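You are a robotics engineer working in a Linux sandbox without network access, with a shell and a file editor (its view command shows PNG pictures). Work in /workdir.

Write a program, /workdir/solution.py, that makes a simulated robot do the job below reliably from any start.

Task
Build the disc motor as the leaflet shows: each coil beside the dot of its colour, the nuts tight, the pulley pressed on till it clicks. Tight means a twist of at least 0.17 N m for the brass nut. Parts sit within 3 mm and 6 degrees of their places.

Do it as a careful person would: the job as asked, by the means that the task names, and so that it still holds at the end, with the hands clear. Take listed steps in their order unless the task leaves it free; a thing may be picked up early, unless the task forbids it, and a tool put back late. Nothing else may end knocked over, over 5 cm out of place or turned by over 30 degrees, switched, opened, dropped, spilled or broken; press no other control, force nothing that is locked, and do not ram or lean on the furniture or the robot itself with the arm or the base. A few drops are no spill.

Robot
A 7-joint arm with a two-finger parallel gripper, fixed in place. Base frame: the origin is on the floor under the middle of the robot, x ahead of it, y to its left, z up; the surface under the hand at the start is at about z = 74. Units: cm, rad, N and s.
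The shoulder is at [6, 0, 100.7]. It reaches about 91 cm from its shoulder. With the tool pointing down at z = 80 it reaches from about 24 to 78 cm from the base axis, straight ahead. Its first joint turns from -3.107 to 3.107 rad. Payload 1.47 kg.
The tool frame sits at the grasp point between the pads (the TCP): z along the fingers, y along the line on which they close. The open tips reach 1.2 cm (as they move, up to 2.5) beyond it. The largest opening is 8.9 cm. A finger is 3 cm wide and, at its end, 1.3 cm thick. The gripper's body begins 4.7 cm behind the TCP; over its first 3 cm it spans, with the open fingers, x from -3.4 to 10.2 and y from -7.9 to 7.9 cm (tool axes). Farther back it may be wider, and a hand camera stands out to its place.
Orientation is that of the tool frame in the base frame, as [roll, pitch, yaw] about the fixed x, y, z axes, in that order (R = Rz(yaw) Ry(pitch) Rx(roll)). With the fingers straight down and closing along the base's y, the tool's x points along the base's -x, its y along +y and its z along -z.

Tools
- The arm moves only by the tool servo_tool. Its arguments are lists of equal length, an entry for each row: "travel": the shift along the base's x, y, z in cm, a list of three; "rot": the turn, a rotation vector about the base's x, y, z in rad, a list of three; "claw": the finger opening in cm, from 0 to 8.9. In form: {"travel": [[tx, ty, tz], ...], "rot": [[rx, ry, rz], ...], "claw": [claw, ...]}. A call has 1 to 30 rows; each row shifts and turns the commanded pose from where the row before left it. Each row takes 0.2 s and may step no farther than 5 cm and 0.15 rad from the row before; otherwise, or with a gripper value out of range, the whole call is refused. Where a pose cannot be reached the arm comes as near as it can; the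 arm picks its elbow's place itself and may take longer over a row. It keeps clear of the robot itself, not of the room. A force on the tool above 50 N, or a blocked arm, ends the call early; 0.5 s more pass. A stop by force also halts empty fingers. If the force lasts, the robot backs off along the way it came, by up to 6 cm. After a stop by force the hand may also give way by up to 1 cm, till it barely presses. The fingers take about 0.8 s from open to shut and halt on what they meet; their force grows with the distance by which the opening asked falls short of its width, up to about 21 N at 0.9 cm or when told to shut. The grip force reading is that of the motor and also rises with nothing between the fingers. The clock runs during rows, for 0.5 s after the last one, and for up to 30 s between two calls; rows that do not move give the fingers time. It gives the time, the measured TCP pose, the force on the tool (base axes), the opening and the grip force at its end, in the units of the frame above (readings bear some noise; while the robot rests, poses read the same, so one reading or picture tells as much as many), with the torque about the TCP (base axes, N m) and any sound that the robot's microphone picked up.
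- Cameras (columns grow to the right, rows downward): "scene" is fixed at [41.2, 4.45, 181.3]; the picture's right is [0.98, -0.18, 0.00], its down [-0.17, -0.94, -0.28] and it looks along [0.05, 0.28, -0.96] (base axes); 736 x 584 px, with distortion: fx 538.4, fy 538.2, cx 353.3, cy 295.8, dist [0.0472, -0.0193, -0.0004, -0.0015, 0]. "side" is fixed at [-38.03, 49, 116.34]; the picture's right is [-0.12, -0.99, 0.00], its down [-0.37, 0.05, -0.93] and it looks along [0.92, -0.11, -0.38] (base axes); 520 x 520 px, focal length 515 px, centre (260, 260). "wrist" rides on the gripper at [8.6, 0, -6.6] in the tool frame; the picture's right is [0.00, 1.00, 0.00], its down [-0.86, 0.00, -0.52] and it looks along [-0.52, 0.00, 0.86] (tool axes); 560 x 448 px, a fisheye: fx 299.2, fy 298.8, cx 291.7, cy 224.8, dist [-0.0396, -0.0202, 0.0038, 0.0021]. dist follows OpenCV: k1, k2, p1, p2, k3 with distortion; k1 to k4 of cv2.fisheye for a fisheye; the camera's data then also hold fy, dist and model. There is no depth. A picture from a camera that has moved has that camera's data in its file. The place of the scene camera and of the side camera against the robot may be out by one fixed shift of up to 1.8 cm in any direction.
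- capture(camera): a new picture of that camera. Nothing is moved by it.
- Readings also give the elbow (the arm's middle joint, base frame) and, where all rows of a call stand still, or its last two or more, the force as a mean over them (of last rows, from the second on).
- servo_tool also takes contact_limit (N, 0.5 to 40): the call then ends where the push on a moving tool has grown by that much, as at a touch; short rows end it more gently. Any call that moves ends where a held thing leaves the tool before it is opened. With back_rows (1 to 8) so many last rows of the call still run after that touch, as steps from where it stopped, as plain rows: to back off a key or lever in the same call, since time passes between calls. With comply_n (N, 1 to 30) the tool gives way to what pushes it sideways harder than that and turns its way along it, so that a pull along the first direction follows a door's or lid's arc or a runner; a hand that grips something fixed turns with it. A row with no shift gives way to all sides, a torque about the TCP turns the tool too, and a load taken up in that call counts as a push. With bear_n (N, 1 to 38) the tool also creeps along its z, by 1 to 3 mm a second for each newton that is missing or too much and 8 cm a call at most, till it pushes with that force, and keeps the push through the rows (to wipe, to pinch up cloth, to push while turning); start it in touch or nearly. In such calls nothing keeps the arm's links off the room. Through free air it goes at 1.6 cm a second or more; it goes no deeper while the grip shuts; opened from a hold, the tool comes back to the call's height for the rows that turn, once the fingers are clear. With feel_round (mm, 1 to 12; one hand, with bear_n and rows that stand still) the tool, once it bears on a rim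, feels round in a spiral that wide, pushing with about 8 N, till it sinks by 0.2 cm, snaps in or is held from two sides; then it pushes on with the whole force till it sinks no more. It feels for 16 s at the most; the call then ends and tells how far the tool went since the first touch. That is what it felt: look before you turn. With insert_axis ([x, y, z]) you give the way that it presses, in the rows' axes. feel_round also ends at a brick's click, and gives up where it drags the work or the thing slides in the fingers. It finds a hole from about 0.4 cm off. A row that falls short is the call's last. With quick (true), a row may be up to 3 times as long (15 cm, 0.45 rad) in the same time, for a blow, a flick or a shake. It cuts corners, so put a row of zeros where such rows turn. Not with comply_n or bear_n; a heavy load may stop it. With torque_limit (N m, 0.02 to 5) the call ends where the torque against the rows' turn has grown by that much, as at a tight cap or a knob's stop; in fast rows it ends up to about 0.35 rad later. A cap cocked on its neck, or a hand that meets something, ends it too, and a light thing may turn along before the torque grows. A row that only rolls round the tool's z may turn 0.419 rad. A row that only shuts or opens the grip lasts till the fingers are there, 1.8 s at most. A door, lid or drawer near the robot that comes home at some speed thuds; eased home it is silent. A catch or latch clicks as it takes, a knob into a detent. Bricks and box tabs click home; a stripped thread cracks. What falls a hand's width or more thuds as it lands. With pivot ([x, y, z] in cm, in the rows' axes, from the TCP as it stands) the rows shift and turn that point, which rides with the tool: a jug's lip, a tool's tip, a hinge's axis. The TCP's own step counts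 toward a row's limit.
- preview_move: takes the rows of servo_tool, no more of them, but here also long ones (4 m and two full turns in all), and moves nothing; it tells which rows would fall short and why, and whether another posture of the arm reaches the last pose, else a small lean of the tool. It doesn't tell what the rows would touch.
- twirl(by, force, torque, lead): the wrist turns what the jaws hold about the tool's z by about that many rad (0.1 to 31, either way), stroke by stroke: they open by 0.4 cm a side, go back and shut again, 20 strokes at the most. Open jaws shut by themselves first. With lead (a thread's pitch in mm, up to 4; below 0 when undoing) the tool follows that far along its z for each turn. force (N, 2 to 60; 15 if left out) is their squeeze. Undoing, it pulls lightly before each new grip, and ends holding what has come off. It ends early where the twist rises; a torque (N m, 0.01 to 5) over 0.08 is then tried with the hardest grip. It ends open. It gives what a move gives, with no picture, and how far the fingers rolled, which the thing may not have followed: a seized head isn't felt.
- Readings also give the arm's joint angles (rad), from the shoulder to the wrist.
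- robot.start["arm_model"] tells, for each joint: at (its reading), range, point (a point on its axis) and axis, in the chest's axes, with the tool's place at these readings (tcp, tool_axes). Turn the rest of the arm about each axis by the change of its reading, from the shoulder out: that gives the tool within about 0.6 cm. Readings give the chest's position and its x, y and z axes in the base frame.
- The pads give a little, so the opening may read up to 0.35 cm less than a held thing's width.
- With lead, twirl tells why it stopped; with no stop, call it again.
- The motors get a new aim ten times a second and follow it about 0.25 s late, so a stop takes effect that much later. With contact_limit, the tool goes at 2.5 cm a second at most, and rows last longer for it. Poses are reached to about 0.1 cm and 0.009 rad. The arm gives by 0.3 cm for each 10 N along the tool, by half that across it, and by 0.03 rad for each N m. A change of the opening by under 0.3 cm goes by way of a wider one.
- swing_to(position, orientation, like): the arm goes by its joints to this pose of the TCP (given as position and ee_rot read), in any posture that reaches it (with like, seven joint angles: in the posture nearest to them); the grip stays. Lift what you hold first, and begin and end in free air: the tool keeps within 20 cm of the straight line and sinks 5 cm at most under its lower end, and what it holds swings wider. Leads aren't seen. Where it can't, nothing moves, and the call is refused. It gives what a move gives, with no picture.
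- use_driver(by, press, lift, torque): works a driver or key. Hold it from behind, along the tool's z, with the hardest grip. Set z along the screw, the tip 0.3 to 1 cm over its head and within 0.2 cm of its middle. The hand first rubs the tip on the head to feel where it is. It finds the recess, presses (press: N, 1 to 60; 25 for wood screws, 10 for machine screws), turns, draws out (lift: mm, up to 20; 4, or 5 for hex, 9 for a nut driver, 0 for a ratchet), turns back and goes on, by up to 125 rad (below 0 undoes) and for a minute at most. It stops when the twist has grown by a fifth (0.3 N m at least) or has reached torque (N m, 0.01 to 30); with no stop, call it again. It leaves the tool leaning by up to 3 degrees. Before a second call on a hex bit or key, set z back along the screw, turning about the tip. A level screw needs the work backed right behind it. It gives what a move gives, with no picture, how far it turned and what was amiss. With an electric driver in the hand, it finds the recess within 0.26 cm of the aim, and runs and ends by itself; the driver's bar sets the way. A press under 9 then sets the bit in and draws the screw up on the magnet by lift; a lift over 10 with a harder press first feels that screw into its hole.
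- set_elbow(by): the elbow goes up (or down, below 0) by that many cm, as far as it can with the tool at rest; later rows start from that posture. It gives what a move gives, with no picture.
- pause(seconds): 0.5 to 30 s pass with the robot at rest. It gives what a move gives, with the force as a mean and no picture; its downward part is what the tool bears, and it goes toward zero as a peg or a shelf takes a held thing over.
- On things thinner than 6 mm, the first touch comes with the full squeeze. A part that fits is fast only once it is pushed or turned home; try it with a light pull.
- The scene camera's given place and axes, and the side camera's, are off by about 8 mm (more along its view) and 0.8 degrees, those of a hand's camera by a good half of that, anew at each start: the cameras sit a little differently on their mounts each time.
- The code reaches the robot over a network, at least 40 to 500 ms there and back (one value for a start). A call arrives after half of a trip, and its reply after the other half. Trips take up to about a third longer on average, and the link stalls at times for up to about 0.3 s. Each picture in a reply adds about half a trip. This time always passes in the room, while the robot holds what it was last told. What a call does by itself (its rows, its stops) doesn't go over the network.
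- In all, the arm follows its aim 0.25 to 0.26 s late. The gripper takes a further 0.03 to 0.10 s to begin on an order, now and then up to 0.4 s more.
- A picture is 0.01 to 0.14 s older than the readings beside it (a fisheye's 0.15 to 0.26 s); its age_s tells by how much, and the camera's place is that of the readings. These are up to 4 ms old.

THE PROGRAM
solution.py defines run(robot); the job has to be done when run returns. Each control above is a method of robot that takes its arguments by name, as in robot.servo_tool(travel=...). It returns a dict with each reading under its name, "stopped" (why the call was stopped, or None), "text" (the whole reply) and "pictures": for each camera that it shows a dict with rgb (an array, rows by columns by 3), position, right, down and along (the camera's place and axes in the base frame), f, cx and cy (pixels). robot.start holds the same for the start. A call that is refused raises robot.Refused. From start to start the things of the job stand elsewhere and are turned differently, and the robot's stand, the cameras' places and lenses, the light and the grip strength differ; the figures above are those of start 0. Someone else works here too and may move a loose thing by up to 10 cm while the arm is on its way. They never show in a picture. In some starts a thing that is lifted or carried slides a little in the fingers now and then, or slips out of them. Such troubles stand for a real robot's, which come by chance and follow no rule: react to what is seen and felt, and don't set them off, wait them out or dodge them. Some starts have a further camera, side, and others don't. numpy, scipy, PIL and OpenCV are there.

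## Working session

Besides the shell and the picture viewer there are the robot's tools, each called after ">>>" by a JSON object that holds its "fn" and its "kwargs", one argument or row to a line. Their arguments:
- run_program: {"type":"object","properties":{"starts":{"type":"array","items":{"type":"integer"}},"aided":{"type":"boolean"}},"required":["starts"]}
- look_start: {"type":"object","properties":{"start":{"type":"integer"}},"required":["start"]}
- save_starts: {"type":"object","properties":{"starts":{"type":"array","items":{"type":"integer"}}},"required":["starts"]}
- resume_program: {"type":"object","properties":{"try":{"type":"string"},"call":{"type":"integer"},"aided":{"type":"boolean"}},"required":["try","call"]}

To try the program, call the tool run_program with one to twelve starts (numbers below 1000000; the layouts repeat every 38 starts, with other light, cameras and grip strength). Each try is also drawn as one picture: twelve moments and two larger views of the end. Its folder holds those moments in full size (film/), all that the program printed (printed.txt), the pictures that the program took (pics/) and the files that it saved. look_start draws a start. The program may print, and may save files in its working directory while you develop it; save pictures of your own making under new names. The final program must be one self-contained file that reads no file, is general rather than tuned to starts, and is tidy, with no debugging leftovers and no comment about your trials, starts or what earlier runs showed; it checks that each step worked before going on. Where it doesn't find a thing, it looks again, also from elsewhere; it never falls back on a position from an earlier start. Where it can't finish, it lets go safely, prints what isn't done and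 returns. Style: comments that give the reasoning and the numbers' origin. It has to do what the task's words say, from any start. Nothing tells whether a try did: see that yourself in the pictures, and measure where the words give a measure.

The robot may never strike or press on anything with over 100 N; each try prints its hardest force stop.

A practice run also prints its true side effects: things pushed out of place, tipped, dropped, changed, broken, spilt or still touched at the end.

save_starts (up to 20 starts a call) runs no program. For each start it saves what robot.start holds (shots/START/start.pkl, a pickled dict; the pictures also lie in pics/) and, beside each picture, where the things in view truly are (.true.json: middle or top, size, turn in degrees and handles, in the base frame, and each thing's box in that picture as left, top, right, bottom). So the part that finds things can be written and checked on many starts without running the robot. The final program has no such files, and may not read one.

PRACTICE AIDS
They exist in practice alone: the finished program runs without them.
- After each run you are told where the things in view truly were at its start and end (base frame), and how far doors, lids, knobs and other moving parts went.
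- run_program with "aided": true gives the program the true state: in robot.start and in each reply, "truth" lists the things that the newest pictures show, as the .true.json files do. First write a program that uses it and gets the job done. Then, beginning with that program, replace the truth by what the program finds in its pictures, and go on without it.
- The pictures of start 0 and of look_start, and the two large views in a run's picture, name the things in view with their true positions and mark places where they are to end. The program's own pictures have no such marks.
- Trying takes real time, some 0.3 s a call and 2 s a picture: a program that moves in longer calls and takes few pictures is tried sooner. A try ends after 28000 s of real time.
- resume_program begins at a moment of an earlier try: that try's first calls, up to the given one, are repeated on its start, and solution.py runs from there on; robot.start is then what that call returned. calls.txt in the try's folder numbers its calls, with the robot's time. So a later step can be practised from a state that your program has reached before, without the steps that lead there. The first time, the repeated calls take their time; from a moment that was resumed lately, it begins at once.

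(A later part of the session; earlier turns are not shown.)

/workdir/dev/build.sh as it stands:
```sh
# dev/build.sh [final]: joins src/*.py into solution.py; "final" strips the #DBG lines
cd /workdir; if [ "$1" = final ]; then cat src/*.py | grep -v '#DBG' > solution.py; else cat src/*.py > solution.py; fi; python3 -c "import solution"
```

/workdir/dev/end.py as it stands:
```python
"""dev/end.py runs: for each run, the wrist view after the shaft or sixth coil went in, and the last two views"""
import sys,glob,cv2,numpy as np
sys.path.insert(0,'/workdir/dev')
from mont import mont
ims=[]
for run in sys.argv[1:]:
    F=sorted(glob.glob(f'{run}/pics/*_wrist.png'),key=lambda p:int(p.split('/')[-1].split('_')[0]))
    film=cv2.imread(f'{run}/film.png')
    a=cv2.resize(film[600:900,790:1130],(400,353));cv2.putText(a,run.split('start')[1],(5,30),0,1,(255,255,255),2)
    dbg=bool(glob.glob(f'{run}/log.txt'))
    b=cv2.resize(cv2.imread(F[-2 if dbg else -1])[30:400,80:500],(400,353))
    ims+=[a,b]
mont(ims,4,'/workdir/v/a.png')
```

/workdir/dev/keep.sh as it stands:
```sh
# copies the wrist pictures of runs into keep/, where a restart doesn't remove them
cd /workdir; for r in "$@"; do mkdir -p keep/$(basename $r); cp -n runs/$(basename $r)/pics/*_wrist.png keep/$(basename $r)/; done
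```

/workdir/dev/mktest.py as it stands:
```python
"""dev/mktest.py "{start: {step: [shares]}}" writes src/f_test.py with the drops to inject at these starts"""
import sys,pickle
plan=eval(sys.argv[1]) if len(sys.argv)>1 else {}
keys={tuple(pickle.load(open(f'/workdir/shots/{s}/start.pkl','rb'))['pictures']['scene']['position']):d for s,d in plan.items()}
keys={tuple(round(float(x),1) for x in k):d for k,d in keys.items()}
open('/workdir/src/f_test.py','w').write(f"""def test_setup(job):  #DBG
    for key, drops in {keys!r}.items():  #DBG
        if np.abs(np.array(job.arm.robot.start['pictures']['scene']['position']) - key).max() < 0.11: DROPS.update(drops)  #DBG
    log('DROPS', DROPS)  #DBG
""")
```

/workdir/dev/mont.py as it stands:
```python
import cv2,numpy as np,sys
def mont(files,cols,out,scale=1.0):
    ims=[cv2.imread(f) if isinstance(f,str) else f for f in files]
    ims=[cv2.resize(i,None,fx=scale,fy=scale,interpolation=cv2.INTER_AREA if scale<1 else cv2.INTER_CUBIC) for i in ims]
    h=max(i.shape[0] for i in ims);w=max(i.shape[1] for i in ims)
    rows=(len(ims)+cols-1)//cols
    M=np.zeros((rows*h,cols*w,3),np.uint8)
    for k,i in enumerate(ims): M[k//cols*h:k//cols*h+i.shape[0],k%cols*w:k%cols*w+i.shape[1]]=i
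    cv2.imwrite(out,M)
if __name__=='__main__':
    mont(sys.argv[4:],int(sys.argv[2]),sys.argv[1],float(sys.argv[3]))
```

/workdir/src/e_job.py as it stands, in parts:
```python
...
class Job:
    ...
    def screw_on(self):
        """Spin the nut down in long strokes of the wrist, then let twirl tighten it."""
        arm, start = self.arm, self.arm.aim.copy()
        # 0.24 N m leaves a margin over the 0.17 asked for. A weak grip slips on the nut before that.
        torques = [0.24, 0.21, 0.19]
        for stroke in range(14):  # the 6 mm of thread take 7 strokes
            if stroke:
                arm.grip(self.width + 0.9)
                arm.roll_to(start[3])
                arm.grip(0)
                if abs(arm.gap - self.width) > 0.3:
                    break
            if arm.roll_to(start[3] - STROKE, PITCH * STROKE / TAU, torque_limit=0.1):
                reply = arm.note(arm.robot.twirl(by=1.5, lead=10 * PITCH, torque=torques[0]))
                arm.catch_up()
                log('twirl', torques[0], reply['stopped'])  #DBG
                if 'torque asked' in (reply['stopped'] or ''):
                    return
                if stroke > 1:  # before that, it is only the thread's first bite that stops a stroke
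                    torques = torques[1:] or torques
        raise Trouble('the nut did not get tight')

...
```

```bash
cd /workdir && sed -i 's/for stroke in range(14):  # the 6 mm of thread take 7 strokes/for stroke in range(18):  # the 6 mm of thread take 7 strokes; the rest are for tightening/' src/e_job.py && python3 dev/mktest.py; bash dev/build.sh final; python3 dev/lint.py; grep -n "range(18)" solution.py; cp solution.py dev/final_v1.py; sed -n 1,330p solution.py
```

```text
found log(
1823:        for stroke in range(18):  # the 6 mm of thread take 7 strokes; the rest are for tightening
"""Assemble the disc motor with a 7-joint arm, a parallel gripper and the wrist camera.

Colour tells roughly where a part is; a model of its edges, fitted to the pictures, tells its
pose. The parts go on in the leaflet's order, and each is checked in its seat before the next.
After any setback the bench is looked over again, and a part that has fallen is stood up.

Units are cm, rad, N and s. A pose is a 4 x 4 matrix in the base frame. The parts' sizes and
tones are the kit's, as the calibrated camera measures them; the arm's sizes are from its data.
"""
from collections import Counter, namedtuple
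from itertools import product

import cv2
import numpy as np
from scipy.ndimage import gaussian_filter, maximum_filter
from scipy.optimize import least_squares
from scipy.spatial import cKDTree
from scipy.spatial.transform import Rotation

TAU = 2 * np.pi
UP = np.array([0.0, 0.0, 1.0])


# ---------------------------------------------------------------- geometry

def wrap(angle, period=TAU):
    return (angle + period / 2) % period - period / 2


def heading(angle):
    return np.array([np.cos(angle), np.sin(angle), 0.0])


def make_pose(position=(0, 0, 0), turn=(0, 0, 0)):
    pose = np.eye(4)
    pose[:3, :3] = cv2.Rodrigues(np.array(turn, float))[0]
    pose[:3, 3] = position
    return pose


def apply(pose, points):
    return np.asarray(points, float) @ pose[:3, :3].T + pose[:3, 3]


def yaw_of(pose):
    return np.arctan2(pose[1, 0], pose[0, 0])


def lean_of(pose):
    return np.arccos(np.clip(pose[2, 2], -1, 1))


def nudged(pose, step):
    """The pose shifted by step[:3] and turned about its own origin by step[3:], in base axes."""
    result = make_pose(pose[:3, 3] + step[:3], step[3:])
    result[:3, :3] = result[:3, :3] @ pose[:3, :3]
    return result


def around(radius, degrees):
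    return [tuple(radius * heading(a)[:2]) for a in np.radians(degrees)]


# ---------------------------------------------------------------- the kit

class Shape:
    """A part as upright cylinders and edges, with the origin under the middle of its foot.

    drums (x, y, radius, bottom, top) are real cylinders and give edges; fill only stands in for
    other matter, which hides things and is in the way. rings (x, y, radius, z) and lines
    (from, to) are further edges.
    """

    def __init__(self, drums=(), rings=(), lines=(), fill=()):
        self.drums = np.array(drums, float).reshape(-1, 5)
        self.solids = np.array([*drums, *fill], float).reshape(-1, 5)
        self.radius = (np.hypot(*self.solids[:, :2].T) + self.solids[:, 2]).max()
        self.height = self.solids[:, 4].max()
        self.middle = self.height / 2 * UP
        self.extent = np.hypot(self.radius, self.height / 2)
        self.hulls = [np.array(self.skin_of(*solid)) for solid in self.solids]
        self.skin = np.vstack(self.hulls)
        points, tangents = [], []
        for x, y, r, z in [*rings, *[(x, y, r, z) for x, y, r, *ends in drums for z in ends]]:
            a = np.linspace(0, TAU, int(np.clip(TAU * r / 0.2, 14, 90)), endpoint=False)
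            points.append(np.c_[x + r * np.cos(a), y + r * np.sin(a), np.full(len(a), z)])
            tangents.append(np.c_[-np.sin(a), np.cos(a), 0 * a])
        for start, end in np.array(lines, float).reshape(-1, 2, 3):
            length = np.linalg.norm(end - start)
            points.append(np.linspace(start, end, int(np.clip(length / 0.3, 6, 40))))
            tangents.append(np.tile((end - start) / length, (len(points[-1]), 1)))
        self.points, self.tangents = np.vstack(points), np.vstack(tangents)

    @staticmethod
    def skin_of(x, y, r, bottom, top):
        """Points on a cylinder's side and ends, close enough together that no finger fits between."""
        circles = [(r, z) for z in np.linspace(top, bottom, int((top - bottom) / 1.5) + 2)]
        circles += [(inner, z) for inner in np.arange(0, r - 0.4, 0.8) for z in (bottom, top)]
        return [(x + dx, y + dy, z) for radius, z in circles
                for dx, dy in around(radius, np.linspace(0, 360, int(10 * radius) + 4)[1:])]

    def edges(self, eye):
        """Edge points and their tangents, with the outlines that the drums show to this eye."""
        points, tangents = [self.points], [self.tangents]
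        for x, y, r, bottom, top in self.drums:
            distance = np.hypot(eye[0] - x, eye[1] - y)
            z = np.arange(bottom + 0.15, top - 0.1, 0.25)
            if distance > 1.5 * r:
                for side in (-1, 1):
                    a = np.arctan2(eye[1] - y, eye[0] - x) + side * np.arccos(r / distance)
                    points.append([x, y, 0] + r * heading(a) + np.outer(z, UP))
                    tangents.append(np.tile(UP, (len(z), 1)))
        return np.vstack(points), np.vstack(tangents)

    def hides(self, points, eye):
        """Which points have a solid, shrunk by 0.4 mm, between them and the eye (own frame)."""
        ray = eye - points
        x, y, r, bottom, top = self.solids.T[:, :, None]
        dx, dy = points[:, 0] - x, points[:, 1] - y
        a = ray[:, 0] ** 2 + ray[:, 1] ** 2 + 1e-9
        b = (dx * ray[:, 0] + dy * ray[:, 1]) / a
        root = np.sqrt(np.maximum(b * b - (dx * dx + dy * dy - (r - 0.04) ** 2) / a, 0))
        rise = ray[:, 2] + 1e-9
        low, high = (bottom + 0.04 - points[:, 2]) / rise, (top - 0.04 - points[:, 2]) / rise
        enter = np.maximum(np.maximum(-b - root, np.minimum(low, high)), 0)
        leave = np.minimum(np.minimum(-b + root, np.maximum(low, high)), 1)
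        return (enter < leave).any(0)


POLES = around(4.4, range(0, 360, 60))
DOTS = around(7.1, range(0, 360, 60))
STUDS = around(8.0, (90, 210, 330))
WINDOWS = around(4.6, (90, 210, 330))
DECK = 1.8
RACK_HOLES = (-7.2, -2.4, 2.4, 7.2)

SHAPES = {
    'stator': Shape(
        drums=[*[(*p, 0.68, DECK, 4.25) for p in POLES], *[(*p, 0.29, DECK, 9.0) for p in STUDS]],
        rings=[(0, 0, 9.2, DECK), (0, 0, 1.45, 2.35), *[(*p, 0.57, DECK) for p in DOTS]],
        fill=[(0, 0, 9.2, 0, DECK), (0, 0, 1.85, DECK, 2.3),
              *[(x, -8.1, 1.2, DECK, 3.2) for x in (-1.2, 0, 1.2)]]),  # the terminal block
    'bearing': Shape([(0, 0, 1.39, 0, 1.2)], [(0, 0, r, z) for r in (1.15, 0.82, 0.62) for z in (0, 1.2)]),
    'coil': Shape([(0, 0, 1.59, 0.05, 2.43)], [(0, 0, 0.76, z) for z in (0.05, 2.43)]),
    'shaft': Shape([(0, 0, 0.58, 0.05, 1.1), (0, 0, 0.89, 1.1, 2.68), (0, 0, 0.58, 2.68, 8.1)],
                   [(0, 0, 0.47, 8.24)]),
    'rotor': Shape([(0, 0, 5.55, 0.05, 0.78), (0, 0, 1.38, 0.78, 2.15)], [(0, 0, 0.7, 2.15)]),
    'sleeve': Shape([(0, 0, 0.78, 0.05, 5.2)], [(0, 0, 0.41, z) for z in (0.05, 5.2)]),
    'plate': Shape(
        drums=[(0, 0, 1.99, 0.45, 1.28), *[(*p, 0.88, 0.45, 0.73) for p in STUDS]],
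        rings=[(0, 0, 1.49, 1.22), *[(*p, 1.19, 0.42) for p in WINDOWS],
               *[(*p, 0.38, 0.73) for p in STUDS]],
        lines=[[5.2 * heading(a) + s * heading(a + TAU / 4) + 0.4 * UP for s in (-6.8, 6.8)]
               for a in np.radians((30, 150, 270))],
        fill=[(0, 0, 5.2, 0, 0.4), *[(*p, 2.8, 0, 0.4) for p in around(4.8, (90, 210, 330))],
              *[(*p, 1.2, 0, 0.4) for p in STUDS]]),
    'nut': Shape([(0, 0, 0.7, 0.03, 0.86), (0, 0, 1.22, 0.86, 1.99)], [(0, 0, 0.34, z) for z in (0.03, 1.99)]),
    'pulley': Shape([(0, 0, 1.69, 0.03, 0.33), (0, 0, 1.69, 1.27, 1.59)], [(0, 0, 0.6, 0.03)],
                    fill=[(0, 0, 1.2, 0.33, 1.27)]),
    'rack': Shape(
        rings=[(x, 0, 0.88, 1.15) for x in RACK_HOLES],
        lines=[[(-10, y, 1.15), (10, y, 1.15)] for y in (-1.5, 1.5)]
        + [[(x, -1.4, 1.15), (x, 1.4, 1.15)] for x in (-10.05, 10.05)],
        fill=[(x, y, 0.75, 0, 1.15) for x in np.linspace(-9.4, 9.4, 24) for y in (-0.8, 0.8)]),
    # A 42 x 30 cm sheet on a stand: its foot runs along x, and it leans back by 31 degrees.
    'leaflet': Shape(
        lines=[[(-21, 0, 0.2), (21, 0, 0.2)], *[[(x, 0, 0.2), (x, 15.45, 25.9)] for x in (-21, 21)]],
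        fill=[(x, y, 1.5, 1.66 * y - 2.5, 1.66 * y) for x in np.linspace(-19.5, 19.5, 15)
              for y in np.arange(1.5, 16, 2.0)]),
}

# All of the stator that shows edges: what stands on its deck, the dots and the rim.
SHAPES['relief'] = Shape(
    rings=[(0, 0, 9.2, DECK)],
    fill=[*[solid for solid in SHAPES['stator'].solids if solid[2] < 9],
          *[(*p, 0.57, DECK, DECK) for p in DOTS],
          *[(*p, 0.15, 0, DECK) for p in around(9.2, range(0, 360, 2))]])

TWO_ENDED = ('bearing', 'coil', 'sleeve')  # the same either way up


class Thing:
    def __init__(self, kind, pose, colour=None):
        self.kind, self.pose, self.colour = kind, pose, colour
        self.shape = SHAPES[kind]
        self.score = 0.0

    @property
    def position(self):
        return self.pose[:3, 3]

    @property
    def middle(self):
        return apply(self.pose, self.shape.middle)

    @property
    def skin(self):
        return apply(self.pose, self.shape.skin)

    @property
    def upright(self):
        return lean_of(self.pose) < 0.08

    def flipped(self):
        return Thing(self.kind, self.pose @ make_pose(2 * self.shape.middle, (np.pi, 0, 0)), self.colour)

    def local(self, points):
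        return (points - self.position) @ self.pose[:3, :3]


def apart(one, other):
    """The level distance between the circles that enclose two things."""
    return np.hypot(*(one.position - other.position)[:2]) - one.shape.radius - other.shape.radius


# ---------------------------------------------------------------- seeing

# The wrist camera's nominal place on the tool: right, down, along and position as columns.
MOUNT = np.array([[0, -0.8559, -0.517, 8.63],
                  [1, 0, 0, 0],
                  [0, -0.517, 0.8559, -6.58],
                  [0, 0, 0, 1]])


def finger_tip(gap):
    """How far the tips reach beyond the TCP: they swing on 5.5 cm links, 1.2 open, 2.5 shut."""
    return np.sqrt(5.5 ** 2 - (gap / 2 - 0.9) ** 2) - 3.0


def finger_boxes(gap):
    """Tip, back and knuckle of both fingers as x, y and z spans in the tool frame."""
    tip = finger_tip(gap)
    steps = ((0.9, 1.6, 0), (1.4, 4.2, 1.4), (3.5, 9.0, 4.2))  # thickness; from, to behind the tip
    return [((-1.55, 1.55), sorted((s * gap / 2, s * (gap / 2 + thick))), (tip - back, tip - front))
            for s in (-1, 1) for thick, back, front in steps]


def sample(image, pixels):
    pixels = np.asarray(pixels, np.float32)
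    flat = pixels.reshape(-1, pixels.shape[-2], 2)
    values = cv2.remap(image, flat, None, cv2.INTER_LINEAR, borderMode=cv2.BORDER_CONSTANT)
    return values.reshape(pixels.shape[:-1] + image.shape[2:])


def agreement(ridges, normals):
    """How well edges (see View.ridges) run across these normals, from -1 to 1."""
    nx, ny = normals.T
    return ridges[..., 0] * (nx * nx - ny * ny) + ridges[..., 1] * 2 * nx * ny


def tints(rgb):
    """Redness, blueness and brightness: the logarithms of red / green, blue / green and green."""
    red, green, blue = np.moveaxis(np.log(rgb + 5), -1, 0)
    return np.stack([red - green, blue - green, green], -1)


class View:
    """One picture of the wrist camera, with the hand's pose at that moment."""

    def __init__(self, picture, position, gap, mount):
        self.lens = np.array([picture['f'], picture['fy'], picture['cx'], picture['cy']])
        self.bend = picture['dist']
        # The picture's axes carry more digits than the tool's reading.
        axes = np.transpose([picture['right'], picture['down'], picture['along']])
        self.hand = make_pose(position)
        self.hand[:3, :3] = Rotation.from_matrix(axes @ MOUNT[:3, :3].T).as_matrix()
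        self.gap = gap
        self.rgb = cv2.GaussianBlur(picture['rgb'].astype(np.float32), (0, 0), 0.6)
        self.ridges = self._ridges()
        self.haze = cv2.GaussianBlur(self.ridges, (0, 0), 1.6)  # for searching on a coarse grid
        self.news = np.ones(self.rgb.shape[:2], np.float32)
        self.set_mount(mount)

    def set_mount(self, mount):
        self.camera = self.hand @ mount
        self.eye = self.camera[:3, 3]
        self.free = self._free()

    def project(self, points, camera=None):
        camera = self.camera if camera is None else camera
        q = (points - camera[:3, 3]) @ camera[:3, :3]
        r = np.hypot(q[..., 0], q[..., 1]) + 1e-9
        angle = np.minimum(np.arctan2(r, q[..., 2]), 1.4)
        a, k = angle * angle, self.bend
        scale = angle * (1 + a * (k[0] + a * (k[1] + a * (k[2] + a * k[3])))) / r
        return q[..., :2] * scale[..., None] * self.lens[:2] + self.lens[2:]

    def set_mat(self, mat):
        """Express the colours against the bench mat, which cancels colour cast and exposure."""
        self.tints = tints(self.rgb)
        plain = (np.abs(self.tints[..., :2] - mat).max(2) < 0.04) & (self.free > 0)
        self.tints -= np.float32([*mat, np.median(self.tints[plain if plain.any() else self.free > 0, 2])])

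    def set_news(self, earlier):
        """Mark what differs from the tints of an earlier picture from this place, give or take 2 pixels."""
        near = np.ones((5, 5), np.uint8)
        excess = np.maximum(self.tints - cv2.dilate(earlier, near), cv2.erode(earlier, near) - self.tints)
        self.news = (excess > [0.05, 0.05, 0.15]).any(2).astype(np.float32)

    def has_tone(self, tones):
        masks = [cv2.inRange(self.tints, *np.transpose(TONES[tone])) for tone in tones]
        return np.max(masks, 0) / np.float32(255)

    def silhouette(self, thing):
        mask = np.zeros(self.free.shape, np.uint8)
        for hull in thing.shape.hulls:
            outline = np.rint(8 * self.project(apply(thing.pose, hull))).astype(np.int32)
            cv2.fillConvexPoly(mask, cv2.convexHull(outline), 1, shift=3)
        return mask

    def cover(self, things):
        """1 where one of the things is, give or take 2 pixels."""
        mask = np.max([np.zeros(self.free.shape, np.uint8), *map(self.silhouette, things)], 0)
        return cv2.dilate(mask, np.ones((5, 5), np.uint8)).astype(np.float32)

    @property
    def sharp(self):
        """Edges of over 5 % brightness a pixel; shadows and the steel's brushing stay below that."""
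        light = np.log(self.rgb.mean(2) + 30)
        return np.hypot(*(cv2.Scharr(light, -1, *d) / 32 for d in ((1, 0), (0, 1)))) > 0.05

    def _free(self):
        """1 where the picture shows the room: not the lens's black rim, the fingers or the palm."""
        free = np.zeros(self.rgb.shape[:2], np.uint8)
        cv2.circle(free, tuple(self.lens[2:].astype(int)), 275, 1, -1)
        free[:3], free[385:], free[:, :3], free[:, -3:] = 0, 0, 0, 0
        for box in finger_boxes(self.gap):
            points = lattice(*np.linspace(*np.transpose(box), 5).T)
            outline = self.project(apply(self.hand, points))
            cv2.fillConvexPoly(free, cv2.convexHull(np.rint(outline).astype(np.int32)), 0)
```

>>> {"fn": "run_program", "kwargs": {
  "starts": [268,271,277,283,285,289,294,299]
}}

```text
start 268: the program ran to its end; ended at 1240 s after 639 calls; force stops 0; side effects: none; picture: runs/028_start268/film.png
truly, at the start (base frame, cm): stator plate middle [49.8, 22.3, 78.5], turned -43.0 degrees; red pole coil middle [24.5, 27.0, 75.2], turned -123.0 degrees; yellow pole coil middle [30.1, 23.9, 75.2], turned -101.0 degrees; blue pole coil middle [29.4, 44.4, 75.2], turned -84.0 degrees; red pole coil middle [39.7, 37.1, 75.2], turned -12.0 degrees; yellow pole coil middle [29.2, 35.3, 75.2], turned 18.0 degrees; blue pole coil middle [18.1, 38.0, 75.2], turned 163.0 degrees; ball bearing middle [59.5, 41.0, 74.6], turned -60.0 degrees; ball bearing middle [34.2, 17.4, 74.6], turned -95.0 degrees; motor shaft middle [46.8, 45.1, 78.2], turned -45.0 degrees; rotor disc middle [57.7, 3.0, 75.0], turned -49.0 degrees; spacer sleeve middle [24.3, 59.3, 76.6], turned -39.0 degrees; spacer sleeve middle [45.9, 40.4, 76.6], turned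 -130.0 degrees; spacer sleeve middle [27.8, 62.3, 76.6], turned -168.0 degrees; bearing plate middle [76.7, 11.8, 74.6], turned -56.0 degrees; brass nut middle [66.0, -7.0, 75.0], turned 45.0 degrees
truly, at the end (base frame, cm): stator plate middle [49.8, 22.3, 78.5], turned -43.0 degrees; red pole coil middle [46.6, 25.2, 77.0], turned 175.0 degrees; yellow pole coil middle [54.1, 23.5, 77.0], turned -162.0 degrees; blue pole coil middle [50.8, 26.6, 77.0], turned -159.0 degrees; red pole coil middle [53.0, 19.3, 77.0], turned -107.0 degrees; yellow pole coil middle [45.6, 21.0, 77.0], turned 65.0 degrees; blue pole coil middle [48.8, 18.0, 77.0], turned 79.0 degrees; ball bearing middle [49.8, 22.3, 82.0], turned -71.0 degrees; ball bearing middle [49.8, 22.3, 76.4], turned -107.0 degrees; motor shaft middle [49.8, 22.3, 80.0], turned -66.0 degrees; rotor disc middle [49.8, 22.4, 79.6], turned -25.0 degrees; spacer sleeve middle [42.0, 24.1, 78.4], turned -121.0 degrees; spacer sleeve middle [55.3, 28.1, 78.4], turned -129.0 degrees; spacer sleeve middle [52.1, 14.7, 78.4], turned 116.0 degrees; bearing plate middle [51.3, 23.7, 81.6], turned -43.0 degrees; brass nut middle [42.0, 24.1, 82.7], turned -146.0 degrees
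sleeve: the sleeve slipped out of the fingers
nut: the nut is not where it was
The motor is built.

start 271: the program ran to its end; ended at 1131 s after 518 calls; force stops 0; side effects: none; picture: runs/028_start271/film.png
truly, at the start (base frame, cm): stator plate middle [52.6, 22.9, 78.5], turned 46.0 degrees; red pole coil middle [41.5, 12.3, 75.2], turned 29.0 degrees; yellow pole coil middle [27.0, 30.1, 75.2], turned -23.0 degrees; blue pole coil middle [17.5, 35.2, 75.2], turned -76.0 degrees; red pole coil middle [36.5, 32.2, 75.2], turned 44.0 degrees; yellow pole coil middle [31.6, 35.4, 75.2], turned -138.0 degrees; blue pole coil middle [30.3, 46.7, 75.2], turned 74.0 degrees; ball bearing middle [50.0, 48.4, 74.6], turned 22.0 degrees; ball bearing middle [60.2, 39.3, 74.6], turned 28.0 degrees; motor shaft middle [50.4, 41.6, 78.2], turned -45.0 degrees; rotor disc middle [59.8, 2.2, 75.0], turned -97.0 degrees; spacer sleeve middle [66.2, 30.1, 76.6], turned 55.0 degrees; spacer sleeve middle [32.8, 53.3, 76.6], turned -25.0 degrees; spacer sleeve middle [38.1, 38.1, 76.6], turned -135.0 degrees; bearing plate middle [82.8, 8.6, 74.6], turned -64.0 degrees; brass nut middle [70.6, -7.0, 75.0], turned -57.0 degrees
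truly, at the end (base frame, cm): stator plate middle [52.5, 22.9, 78.5], turned 46.0 degrees; red pole coil middle [55.7, 26.1, 77.0], turned 4.0 degrees; yellow pole coil middle [53.8, 18.7, 77.0], turned -64.0 degrees; blue pole coil middle [56.9, 21.9, 77.0], turned -73.0 degrees; red pole coil middle [49.5, 19.8, 77.0], turned 74.0 degrees; yellow pole coil middle [51.4, 27.2, 77.0], turned 174.0 degrees; blue pole coil middle [48.3, 24.0, 77.0], turned 85.0 degrees; ball bearing middle [52.6, 23.0, 82.0], turned 3.0 degrees; ball bearing middle [52.6, 23.0, 76.4], turned 19.0 degrees; motor shaft middle [52.6, 23.0, 80.0], turned -62.0 degrees; rotor disc middle [52.6, 23.0, 79.6], turned -75.0 degrees; spacer sleeve middle [46.9, 28.5, 78.4], turned -14.0 degrees; spacer sleeve middle [60.3, 25.1, 78.4], turned -64.0 degrees; spacer sleeve middle [50.6, 15.1, 78.4], turned -107.0 degrees; bearing plate middle [54.5, 23.5, 81.6], turned -74.0 degrees; brass nut middle [50.6, 15.2, 82.7], turned 103.0 degrees
The motor is built.

start 277: the program ran to its end; ended at 1371 s after 733 calls; force stops 0; side effects: none; picture: runs/028_start277/film.png
truly, at the start (base frame, cm): stator plate middle [46.0, 28.7, 78.5], turned -48.0 degrees; red pole coil middle [28.7, 35.5, 75.2], turned 63.0 degrees; yellow pole coil middle [21.6, 43.8, 75.2], turned -177.0 degrees; blue pole coil middle [22.3, 63.1, 75.2], turned -76.0 degrees; red pole coil middle [43.2, 48.9, 75.2], turned 8.0 degrees; yellow pole coil middle [31.4, 42.3, 75.2], turned -153.0 degrees; blue pole coil middle [29.9, 50.5, 75.2], turned -84.0 degrees; ball bearing middle [58.8, 42.1, 74.6], turned -158.0 degrees; ball bearing middle [37.1, 55.5, 74.6], turned -20.0 degrees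; motor shaft middle [46.8, 52.2, 78.2], turned -45.0 degrees; rotor disc middle [57.7, 14.3, 75.0], turned -123.0 degrees; spacer sleeve middle [51.1, 65.8, 76.6], turned -13.0 degrees; spacer sleeve middle [17.1, 40.8, 76.6], turned -144.0 degrees; spacer sleeve middle [61.3, 36.2, 76.6], turned -130.0 degrees; bearing plate middle [75.9, 22.0, 74.6], turned -39.0 degrees; brass nut middle [63.9, -2.2, 75.0], turned 109.0 degrees
truly, at the end (base frame, cm): stator plate middle [45.9, 28.7, 78.5], turned -48.0 degrees; red pole coil middle [48.9, 25.5, 77.0], turned 105.0 degrees; yellow pole coil middle [41.7, 27.8, 77.0], turned -149.0 degrees; blue pole coil middle [44.6, 24.4, 77.0], turned -174.0 degrees; red pole coil middle [43.0, 32.0, 77.0], turned -47.0 degrees; yellow pole coil middle [50.3, 29.6, 77.0], turned -169.0 degrees; blue pole coil middle [47.4, 32.9, 77.0], turned -162.0 degrees; ball bearing middle [46.0, 28.7, 76.4], turned -160.0 degrees; ball bearing middle [46.0, 28.7, 82.0], turned -46.0 degrees; motor shaft middle [46.0, 28.7, 80.0], turned -60.0 degrees; rotor disc middle [46.0, 28.7, 79.6], turned -100.0 degrees; spacer sleeve middle [47.6, 20.9, 78.4], turned -130.0 degrees; spacer sleeve middle [38.3, 31.2, 78.4], turned 122.0 degrees; spacer sleeve middle [51.9, 34.0, 78.4], turned -129.0 degrees; bearing plate middle [47.4, 30.0, 81.6], turned -48.0 degrees; brass nut middle [51.9, 34.0, 82.7], turned -144.0 degrees
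bearing plate: the plate slipped out of the fingers
nut: the nut slipped out of the fingers
The motor is built.

start 283: the program ran to its end; ended at 1331 s after 672 calls; force stops 0; side effects: none; picture: runs/028_start283/film.png
truly, at the start (base frame, cm): stator plate middle [49.0, 21.6, 78.5], turned 138.0 degrees; red pole coil middle [25.4, 23.4, 75.2], turned -58.0 degrees; yellow pole coil middle [15.4, 30.6, 75.2], turned -154.0 degrees; blue pole coil middle [26.5, 45.3, 75.2], turned 48.0 degrees; red pole coil middle [32.7, 34.7, 75.2], turned 11.0 degrees; yellow pole coil middle [23.7, 30.9, 75.2], turned 179.0 degrees; blue pole coil middle [19.3, 35.7, 75.2], turned 101.0 degrees; ball bearing middle [11.2, 50.1, 74.6], turned -141.0 degrees; ball bearing middle [34.7, 12.9, 74.6], turned 75.0 degrees; motor shaft middle [43.3, 41.6, 78.2], turned -45.0 degrees; rotor disc middle [53.4, -1.4, 75.0], turned -50.0 degrees; spacer sleeve middle [43.9, 50.9, 76.6], turned 65.0 degrees; spacer sleeve middle [52.5, 40.4, 76.6], turned -51.0 degrees; spacer sleeve middle [29.9, 48.3, 76.6], turned -8.0 degrees; bearing plate middle [75.6, 4.9, 74.6], turned 27.0 degrees; brass nut middle [63.3, -7.9, 75.0], turned 138.0 degrees
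truly, at the end (base frame, cm): stator plate middle [49.0, 21.6, 78.5], turned 138.0 degrees; red pole coil middle [52.3, 18.6, 77.0], turned -118.0 degrees; yellow pole coil middle [53.2, 23.0, 77.0], turned -123.0 degrees; blue pole coil middle [48.1, 17.2, 77.0], turned -29.0 degrees; red pole coil middle [45.8, 24.5, 77.0], turned -115.0 degrees; yellow pole coil middle [44.9, 20.2, 77.0], turned 146.0 degrees; blue pole coil middle [50.0, 25.9, 77.0], turned -161.0 degrees; ball bearing middle [49.1, 21.6, 82.0], turned 163.0 degrees; ball bearing middle [49.1, 21.6, 76.4], turned 77.0 degrees; motor shaft middle [49.1, 21.6, 80.0], turned -67.0 degrees; rotor disc middle [49.0, 21.5, 79.6], turned -19.0 degrees; spacer sleeve middle [56.9, 20.0, 78.4], turned -1.0 degrees; spacer sleeve middle [43.7, 15.5, 78.4], turned -173.0 degrees; spacer sleeve middle [46.5, 29.1, 78.4], turned -139.0 degrees; bearing plate middle [48.5, 23.5, 81.6], turned 18.0 degrees; brass nut middle [43.7, 15.6, 82.7], turned -57.0 degrees
nut: the nut does not show in its place
nut: the nut does not show in its place
The motor is built.

start 285: the program ran to its end; ended at 970 s after 545 calls; force stops 0; side effects: none; picture: runs/028_start285/film.png
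truly, at the start (base frame, cm): stator plate middle [55.6, 40.0, 78.5], turned -69.0 degrees; red pole coil middle [34.0, 39.6, 75.2], turned -52.0 degrees; yellow pole coil middle [31.3, 33.1, 75.2], turned -101.0 degrees; blue pole coil middle [18.2, 49.0, 75.2], turned -151.0 degrees; red pole coil middle [42.4, 50.4, 75.2], turned -62.0 degrees; yellow pole coil middle [27.0, 42.7, 75.2], turned 112.0 degrees; blue pole coil middle [23.5, 55.7, 75.2], turned -152.0 degrees; ball bearing middle [30.1, 48.7, 74.6], turned -171.0 degrees; ball bearing middle [41.5, 30.5, 74.6], turned 86.0 degrees; motor shaft middle [50.3, 55.7, 78.2], turned -45.0 degrees; rotor disc middle [59.0, 14.4, 75.0], turned -38.0 degrees; spacer sleeve middle [36.4, 46.5, 76.6], turned -139.0 degrees; spacer sleeve middle [28.6, 62.3, 76.6], turned -65.0 degrees; spacer sleeve middle [53.0, 60.9, 76.6], turned -38.0 degrees; bearing plate middle [79.4, 25.5, 74.6], turned 52.0 degrees; brass nut middle [66.1, 0.3, 75.0], turned -46.0 degrees
truly, at the end (base frame, cm): stator plate middle [53.2, 38.2, 78.5], turned -75.0 degrees; red pole coil middle [52.0, 42.5, 77.0], turned 31.0 degrees; yellow pole coil middle [57.5, 37.0, 77.0], turned -135.0 degrees; blue pole coil middle [50.1, 35.1, 77.0], turned 95.0 degrees; red pole coil middle [54.4, 33.9, 77.0], turned -64.0 degrees; yellow pole coil middle [49.0, 39.3, 77.0], turned 124.0 degrees; blue pole coil middle [56.3, 41.4, 77.0], turned -90.0 degrees; ball bearing middle [53.2, 38.2, 82.0], turned 170.0 degrees; ball bearing middle [53.2, 38.2, 76.4], turned 76.0 degrees; motor shaft middle [53.2, 38.2, 80.0], turned -57.0 degrees; rotor disc middle [53.2, 38.2, 79.6], turned -14.0 degrees; spacer sleeve middle [61.0, 40.3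, 78.4], turned -176.0 degrees; spacer sleeve middle [51.2, 30.5, 78.4], turned -66.0 degrees; spacer sleeve middle [47.5, 43.9, 78.4], turned 25.0 degrees; bearing plate middle [51.8, 39.7, 81.6], turned 46.0 degrees; brass nut middle [60.9, 40.3, 82.7], turned 120.0 degrees
The motor is built.

start 289: the program ran to its end; ended at 1013 s after 541 calls; force stops 0; side effects: none; picture: runs/028_start289/film.png
truly, at the start (base frame, cm): stator plate middle [50.2, 16.3, 78.5], turned 147.0 degrees; red pole coil middle [34.4, 24.9, 75.2], turned -73.0 degrees; yellow pole coil middle [28.9, 27.5, 75.2], turned 142.0 degrees; blue pole coil middle [20.4, 40.6, 75.2], turned 70.0 degrees; red pole coil middle [41.8, 39.6, 75.2], turned 45.0 degrees; yellow pole coil middle [32.3, 35.9, 75.2], turned -57.0 degrees; blue pole coil middle [35.9, 45.7, 75.2], turned -139.0 degrees; ball bearing middle [48.8, 36.5, 74.6], turned -127.0 degrees; ball bearing middle [64.4, 25.0, 74.6], turned -114.0 degrees; motor shaft middle [50.4, 41.6, 78.2], turned -45.0 degrees; rotor disc middle [59.0, -1.6, 75.0], turned -48.0 degrees; spacer sleeve middle [20.9, 28.2, 76.6], turned -154.0 degrees; spacer sleeve middle [42.7, 32.4, 76.6], turned -149.0 degrees; spacer sleeve middle [31.1, 21.3, 76.6], turned 95.0 degrees; bearing plate middle [81.3, 14.5, 74.6], turned -56.0 degrees; brass nut middle [66.1, -6.8, 75.0], turned 133.0 degrees
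truly, at the end (base frame, cm): stator plate middle [50.2, 16.3, 78.5], turned 147.0 degrees; red pole coil middle [46.6, 18.8, 77.0], turned -150.0 degrees; yellow pole coil middle [46.3, 14.4, 77.0], turned 137.0 degrees; blue pole coil middle [50.5, 20.7, 77.0], turned -1.0 degrees; red pole coil middle [53.9, 14.0, 77.0], turned -3.0 degrees; yellow pole coil middle [54.2, 18.3, 77.0], turned 9.0 degrees; blue pole coil middle [50.0, 12.0, 77.0], turned 163.0 degrees; ball bearing middle [50.3, 16.4, 82.0], turned -147.0 degrees; ball bearing middle [50.3, 16.4, 76.4], turned -117.0 degrees; motor shaft middle [50.3, 16.4, 80.0], turned -68.0 degrees; rotor disc middle [50.3, 16.3, 79.6], turned -25.0 degrees; spacer sleeve middle [46.7, 23.5, 78.4], turned -100.0 degrees; spacer sleeve middle [45.9, 9.7, 78.4], turned 45.0 degrees; spacer sleeve middle [58.2, 15.9, 78.4], turned 54.0 degrees; bearing plate middle [52.3, 16.2, 81.6], turned -94.0 degrees; brass nut middle [45.8, 9.6, 82.7], turned -74.0 degrees
The motor is built.

start 294: the program ran to its end; ended at 1905 s after 861 calls; force stops 0; side effects: none; picture: runs/028_start294/film.png
truly, at the start (base frame, cm): stator plate middle [41.2, 26.9, 78.5], turned 146.0 degrees; red pole coil middle [21.8, 23.9, 75.2], turned 160.0 degrees; yellow pole coil middle [17.3, 29.7, 75.2], turned -54.0 degrees; blue pole coil middle [5.2, 44.4, 75.2], turned -55.0 degrees; red pole coil middle [30.5, 37.0, 75.2], turned 156.0 degrees; yellow pole coil middle [23.8, 39.9, 75.2], turned -67.0 degrees; blue pole coil middle [24.5, 32.6, 75.2], turned -48.0 degrees; ball bearing middle [23.1, 47.8, 74.6], turned 141.0 degrees; ball bearing middle [30.5, 45.2, 74.6], turned -119.0 degrees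; motor shaft middle [39.7, 45.1, 78.2], turned -45.0 degrees; rotor disc middle [47.7, 4.8, 75.0], turned 30.0 degrees; spacer sleeve middle [13.8, 40.6, 76.6], turned -15.0 degrees; spacer sleeve middle [9.1, 35.4, 76.6], turned -146.0 degrees; spacer sleeve middle [13.0, 32.0, 76.6], turned -74.0 degrees; bearing plate middle [62.7, 14.8, 74.6], turned 130.0 degrees; brass nut middle [54.0, -10.0, 75.0], turned -58.0 degrees
truly, at the end (base frame, cm): stator plate middle [41.3, 26.7, 78.5], turned 145.0 degrees; red pole coil middle [44.8, 24.2, 77.0], turned 100.0 degrees; yellow pole coil middle [45.2, 28.5, 77.0], turned -62.0 degrees; blue pole coil middle [41.7, 31.0, 77.0], turned -149.0 degrees; red pole coil middle [37.7, 29.2, 77.0], turned 81.0 degrees; yellow pole coil middle [37.3, 24.8, 77.0], turned -80.0 degrees; blue pole coil middle [40.9, 22.4, 77.0], turned -109.0 degrees; ball bearing middle [41.3, 26.8, 82.0], turned 111.0 degrees; ball bearing middle [41.3, 26.7, 76.4], turned -148.0 degrees; motor shaft middle [41.3, 26.7, 80.0], turned -63.0 degrees; rotor disc middle [41.3, 26.7, 79.6], turned 59.0 degrees; spacer sleeve middle [49.2, 26.0, 78.4], turned -98.0 degrees; spacer sleeve middle [37.9, 34.0, 78.4], turned -116.0 degrees; spacer sleeve middle [36.7, 20.2, 78.4], turned -120.0 degrees; bearing plate middle [40.2, 25.1, 81.6], turned 145.0 degrees; brass nut middle [36.6, 20.2, 82.7], turned 119.0 degrees
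nut: the nut slipped out of the fingers
nut: the nut does not show in its place
nut: the stator was not found
nut: the stator was not found
nut: the stator was not found
nut: the stator was not found
nut: the stator was not found
nut: the stator was not found
nut: the stator was not found
nut: the stator was not found
nut: the stator was not found
nut: the stator was not found
Not done: nut, nut, pulley

start 299: the program ran to its end; ended at 1505 s after 843 calls; force stops 0; side effects: none; picture: runs/028_start299/film.png
truly, at the start (base frame, cm): stator plate middle [62.1, 39.9, 78.5], turned -138.0 degrees; red pole coil middle [44.6, 34.8, 75.2], turned -9.0 degrees; yellow pole coil middle [29.6, 36.9, 75.2], turned 49.0 degrees; blue pole coil middle [23.1, 47.5, 75.2], turned -22.0 degrees; red pole coil middle [42.7, 46.3, 75.2], turned 5.0 degrees; yellow pole coil middle [35.1, 49.5, 75.2], turned -34.0 degrees; blue pole coil middle [33.2, 58.3, 75.2], turned -110.0 degrees; ball bearing middle [53.4, 50.7, 74.6], turned -138.0 degrees; ball bearing middle [36.3, 35.1, 74.6], turned 110.0 degrees; motor shaft middle [50.4, 55.7, 78.2], turned -45.0 degrees; rotor disc middle [58.5, 17.5, 75.0], turned -62.0 degrees; spacer sleeve middle [39.6, 62.5, 76.6], turned -93.0 degrees; spacer sleeve middle [48.1, 26.8, 76.6], turned 48.0 degrees; spacer sleeve middle [36.2, 54.7, 76.6], turned -48.0 degrees; bearing plate middle [82.4, 28.4, 74.6], turned 111.0 degrees; brass nut middle [66.7, 7.2, 75.0], turned -55.0 degrees
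truly, at the end (base frame, cm): stator plate middle [57.2, 34.9, 78.5], turned -137.0 degrees; red pole coil middle [54.0, 31.9, 77.0], turned 26.0 degrees; yellow pole coil middle [56.2, 39.1, 77.0], turned 4.0 degrees; blue pole coil middle [61.4, 33.6, 77.0], turned -18.0 degrees; red pole coil middle [60.4, 37.8, 77.0], turned 54.0 degrees; yellow pole coil middle [58.2, 30.6, 77.0], turned -141.0 degrees; blue pole coil middle [53.0, 36.1, 77.0], turned -62.0 degrees; ball bearing middle [57.2, 34.8, 76.4], turned -150.0 degrees; ball bearing middle [57.2, 34.9, 82.0], turned 98.0 degrees; motor shaft middle [57.2, 34.8, 80.0], turned -62.0 degrees; rotor disc middle [57.2, 34.9, 79.6], turned -41.0 degrees; spacer sleeve middle [49.4, 33.0, 78.4], turned -135.0 degrees; spacer sleeve middle [62.7, 29.0, 78.4], turned 43.0 degrees; spacer sleeve middle [59.5, 42.4, 78.4], turned -36.0 degrees; bearing plate middle [55.3, 34.5, 81.6], turned 103.0 degrees; brass nut middle [59.5, 42.5, 82.7], turned 111.0 degrees
coil: the coil slipped out of the fingers
bearing plate: the plate slipped out of the fingers
nut: the nut slipped out of the fingers
The motor is built.
```

```bash
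cd /workdir; bash dev/keep.sh runs/028_*; python3 dev/end.py runs/028_*; ls runs/028_start294; ls runs/028_start294/pics | wc -l; ls runs/028_start294/pics | grep png | tail -90 | tr '\n' ' '; grep -n twirl runs/028_start294/calls.txt; grep -n twirl runs/028_start283/calls.txt; head -5 runs/028_start294/calls.txt
```

```text
calls.txt
film
film.png
pics
printed.txt
solution.py
422
620_wrist.png 623_wrist.png 630_wrist.png 633_wrist.png 636_wrist.png 639_wrist.png 642_wrist.png 645_wrist.png 648_wrist.png 651_wrist.png 654_wrist.png 657_wrist.png 660_wrist.png 667_wrist.png 670_wrist.png 673_wrist.png 676_wrist.png 679_wrist.png 682_wrist.png 685_wrist.png 688_wrist.png 691_wrist.png 694_wrist.png 697_wrist.png 704_wrist.png 707_wrist.png 710_wrist.png 713_wrist.png 716_wrist.png 719_wrist.png 722_wrist.png 725_wrist.png 728_wrist.png 731_wrist.png 734_wrist.png 741_wrist.png 744_wrist.png 747_wrist.png 750_wrist.png 753_wrist.png 756_wrist.png 759_wrist.png 762_wrist.png 765_wrist.png 768_wrist.png 771_wrist.png 778_wrist.png 781_wrist.png 784_wrist.png 787_wrist.png 790_wrist.png 793_wrist.png 796_wrist.png 799_wrist.png 802_wrist.png 805_wrist.png 808_wrist.png 815_wrist.png 818_wrist.png 821_wrist.png 824_wrist.png 827_wrist.png 830_wrist.png 833_wrist.png 836_wrist.png 839_wrist.png 842_wrist.png 845_wrist.png 852_wrist.png 855_wrist.png 858_wrist.png 861_wrist.png 864_wrist.png 867_wrist.png 870_wrist.png 873_wrist.png 876_wrist.png 879_wrist.png 882_wrist.png 888_wrist.png 891_wrist.png 894_wrist.png 898_wrist.png 901_wrist.png 904_wrist.png 907_wrist.png 910_wrist.png 913_wrist.png 916_wrist.png 919_wrist.png 350:350 705.0 s twirl
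379:379 786.8 s twirl
494:494 1056.1 s twirl
377:377 697.8 s twirl
427:427 814.0 s twirl
432:432 831.8 s twirl
501:501 972.3 s twirl
506:506 989.9 s twirl
575:575 1131.6 s twirl
580:580 1148.8 s twirl
647:647 1290.6 s twirl
1 2.4 s servo_tool
2 5.7 s swing_to
3 7.0 s pause
4 7.5 s capture
5 9.9 s swing_to
```

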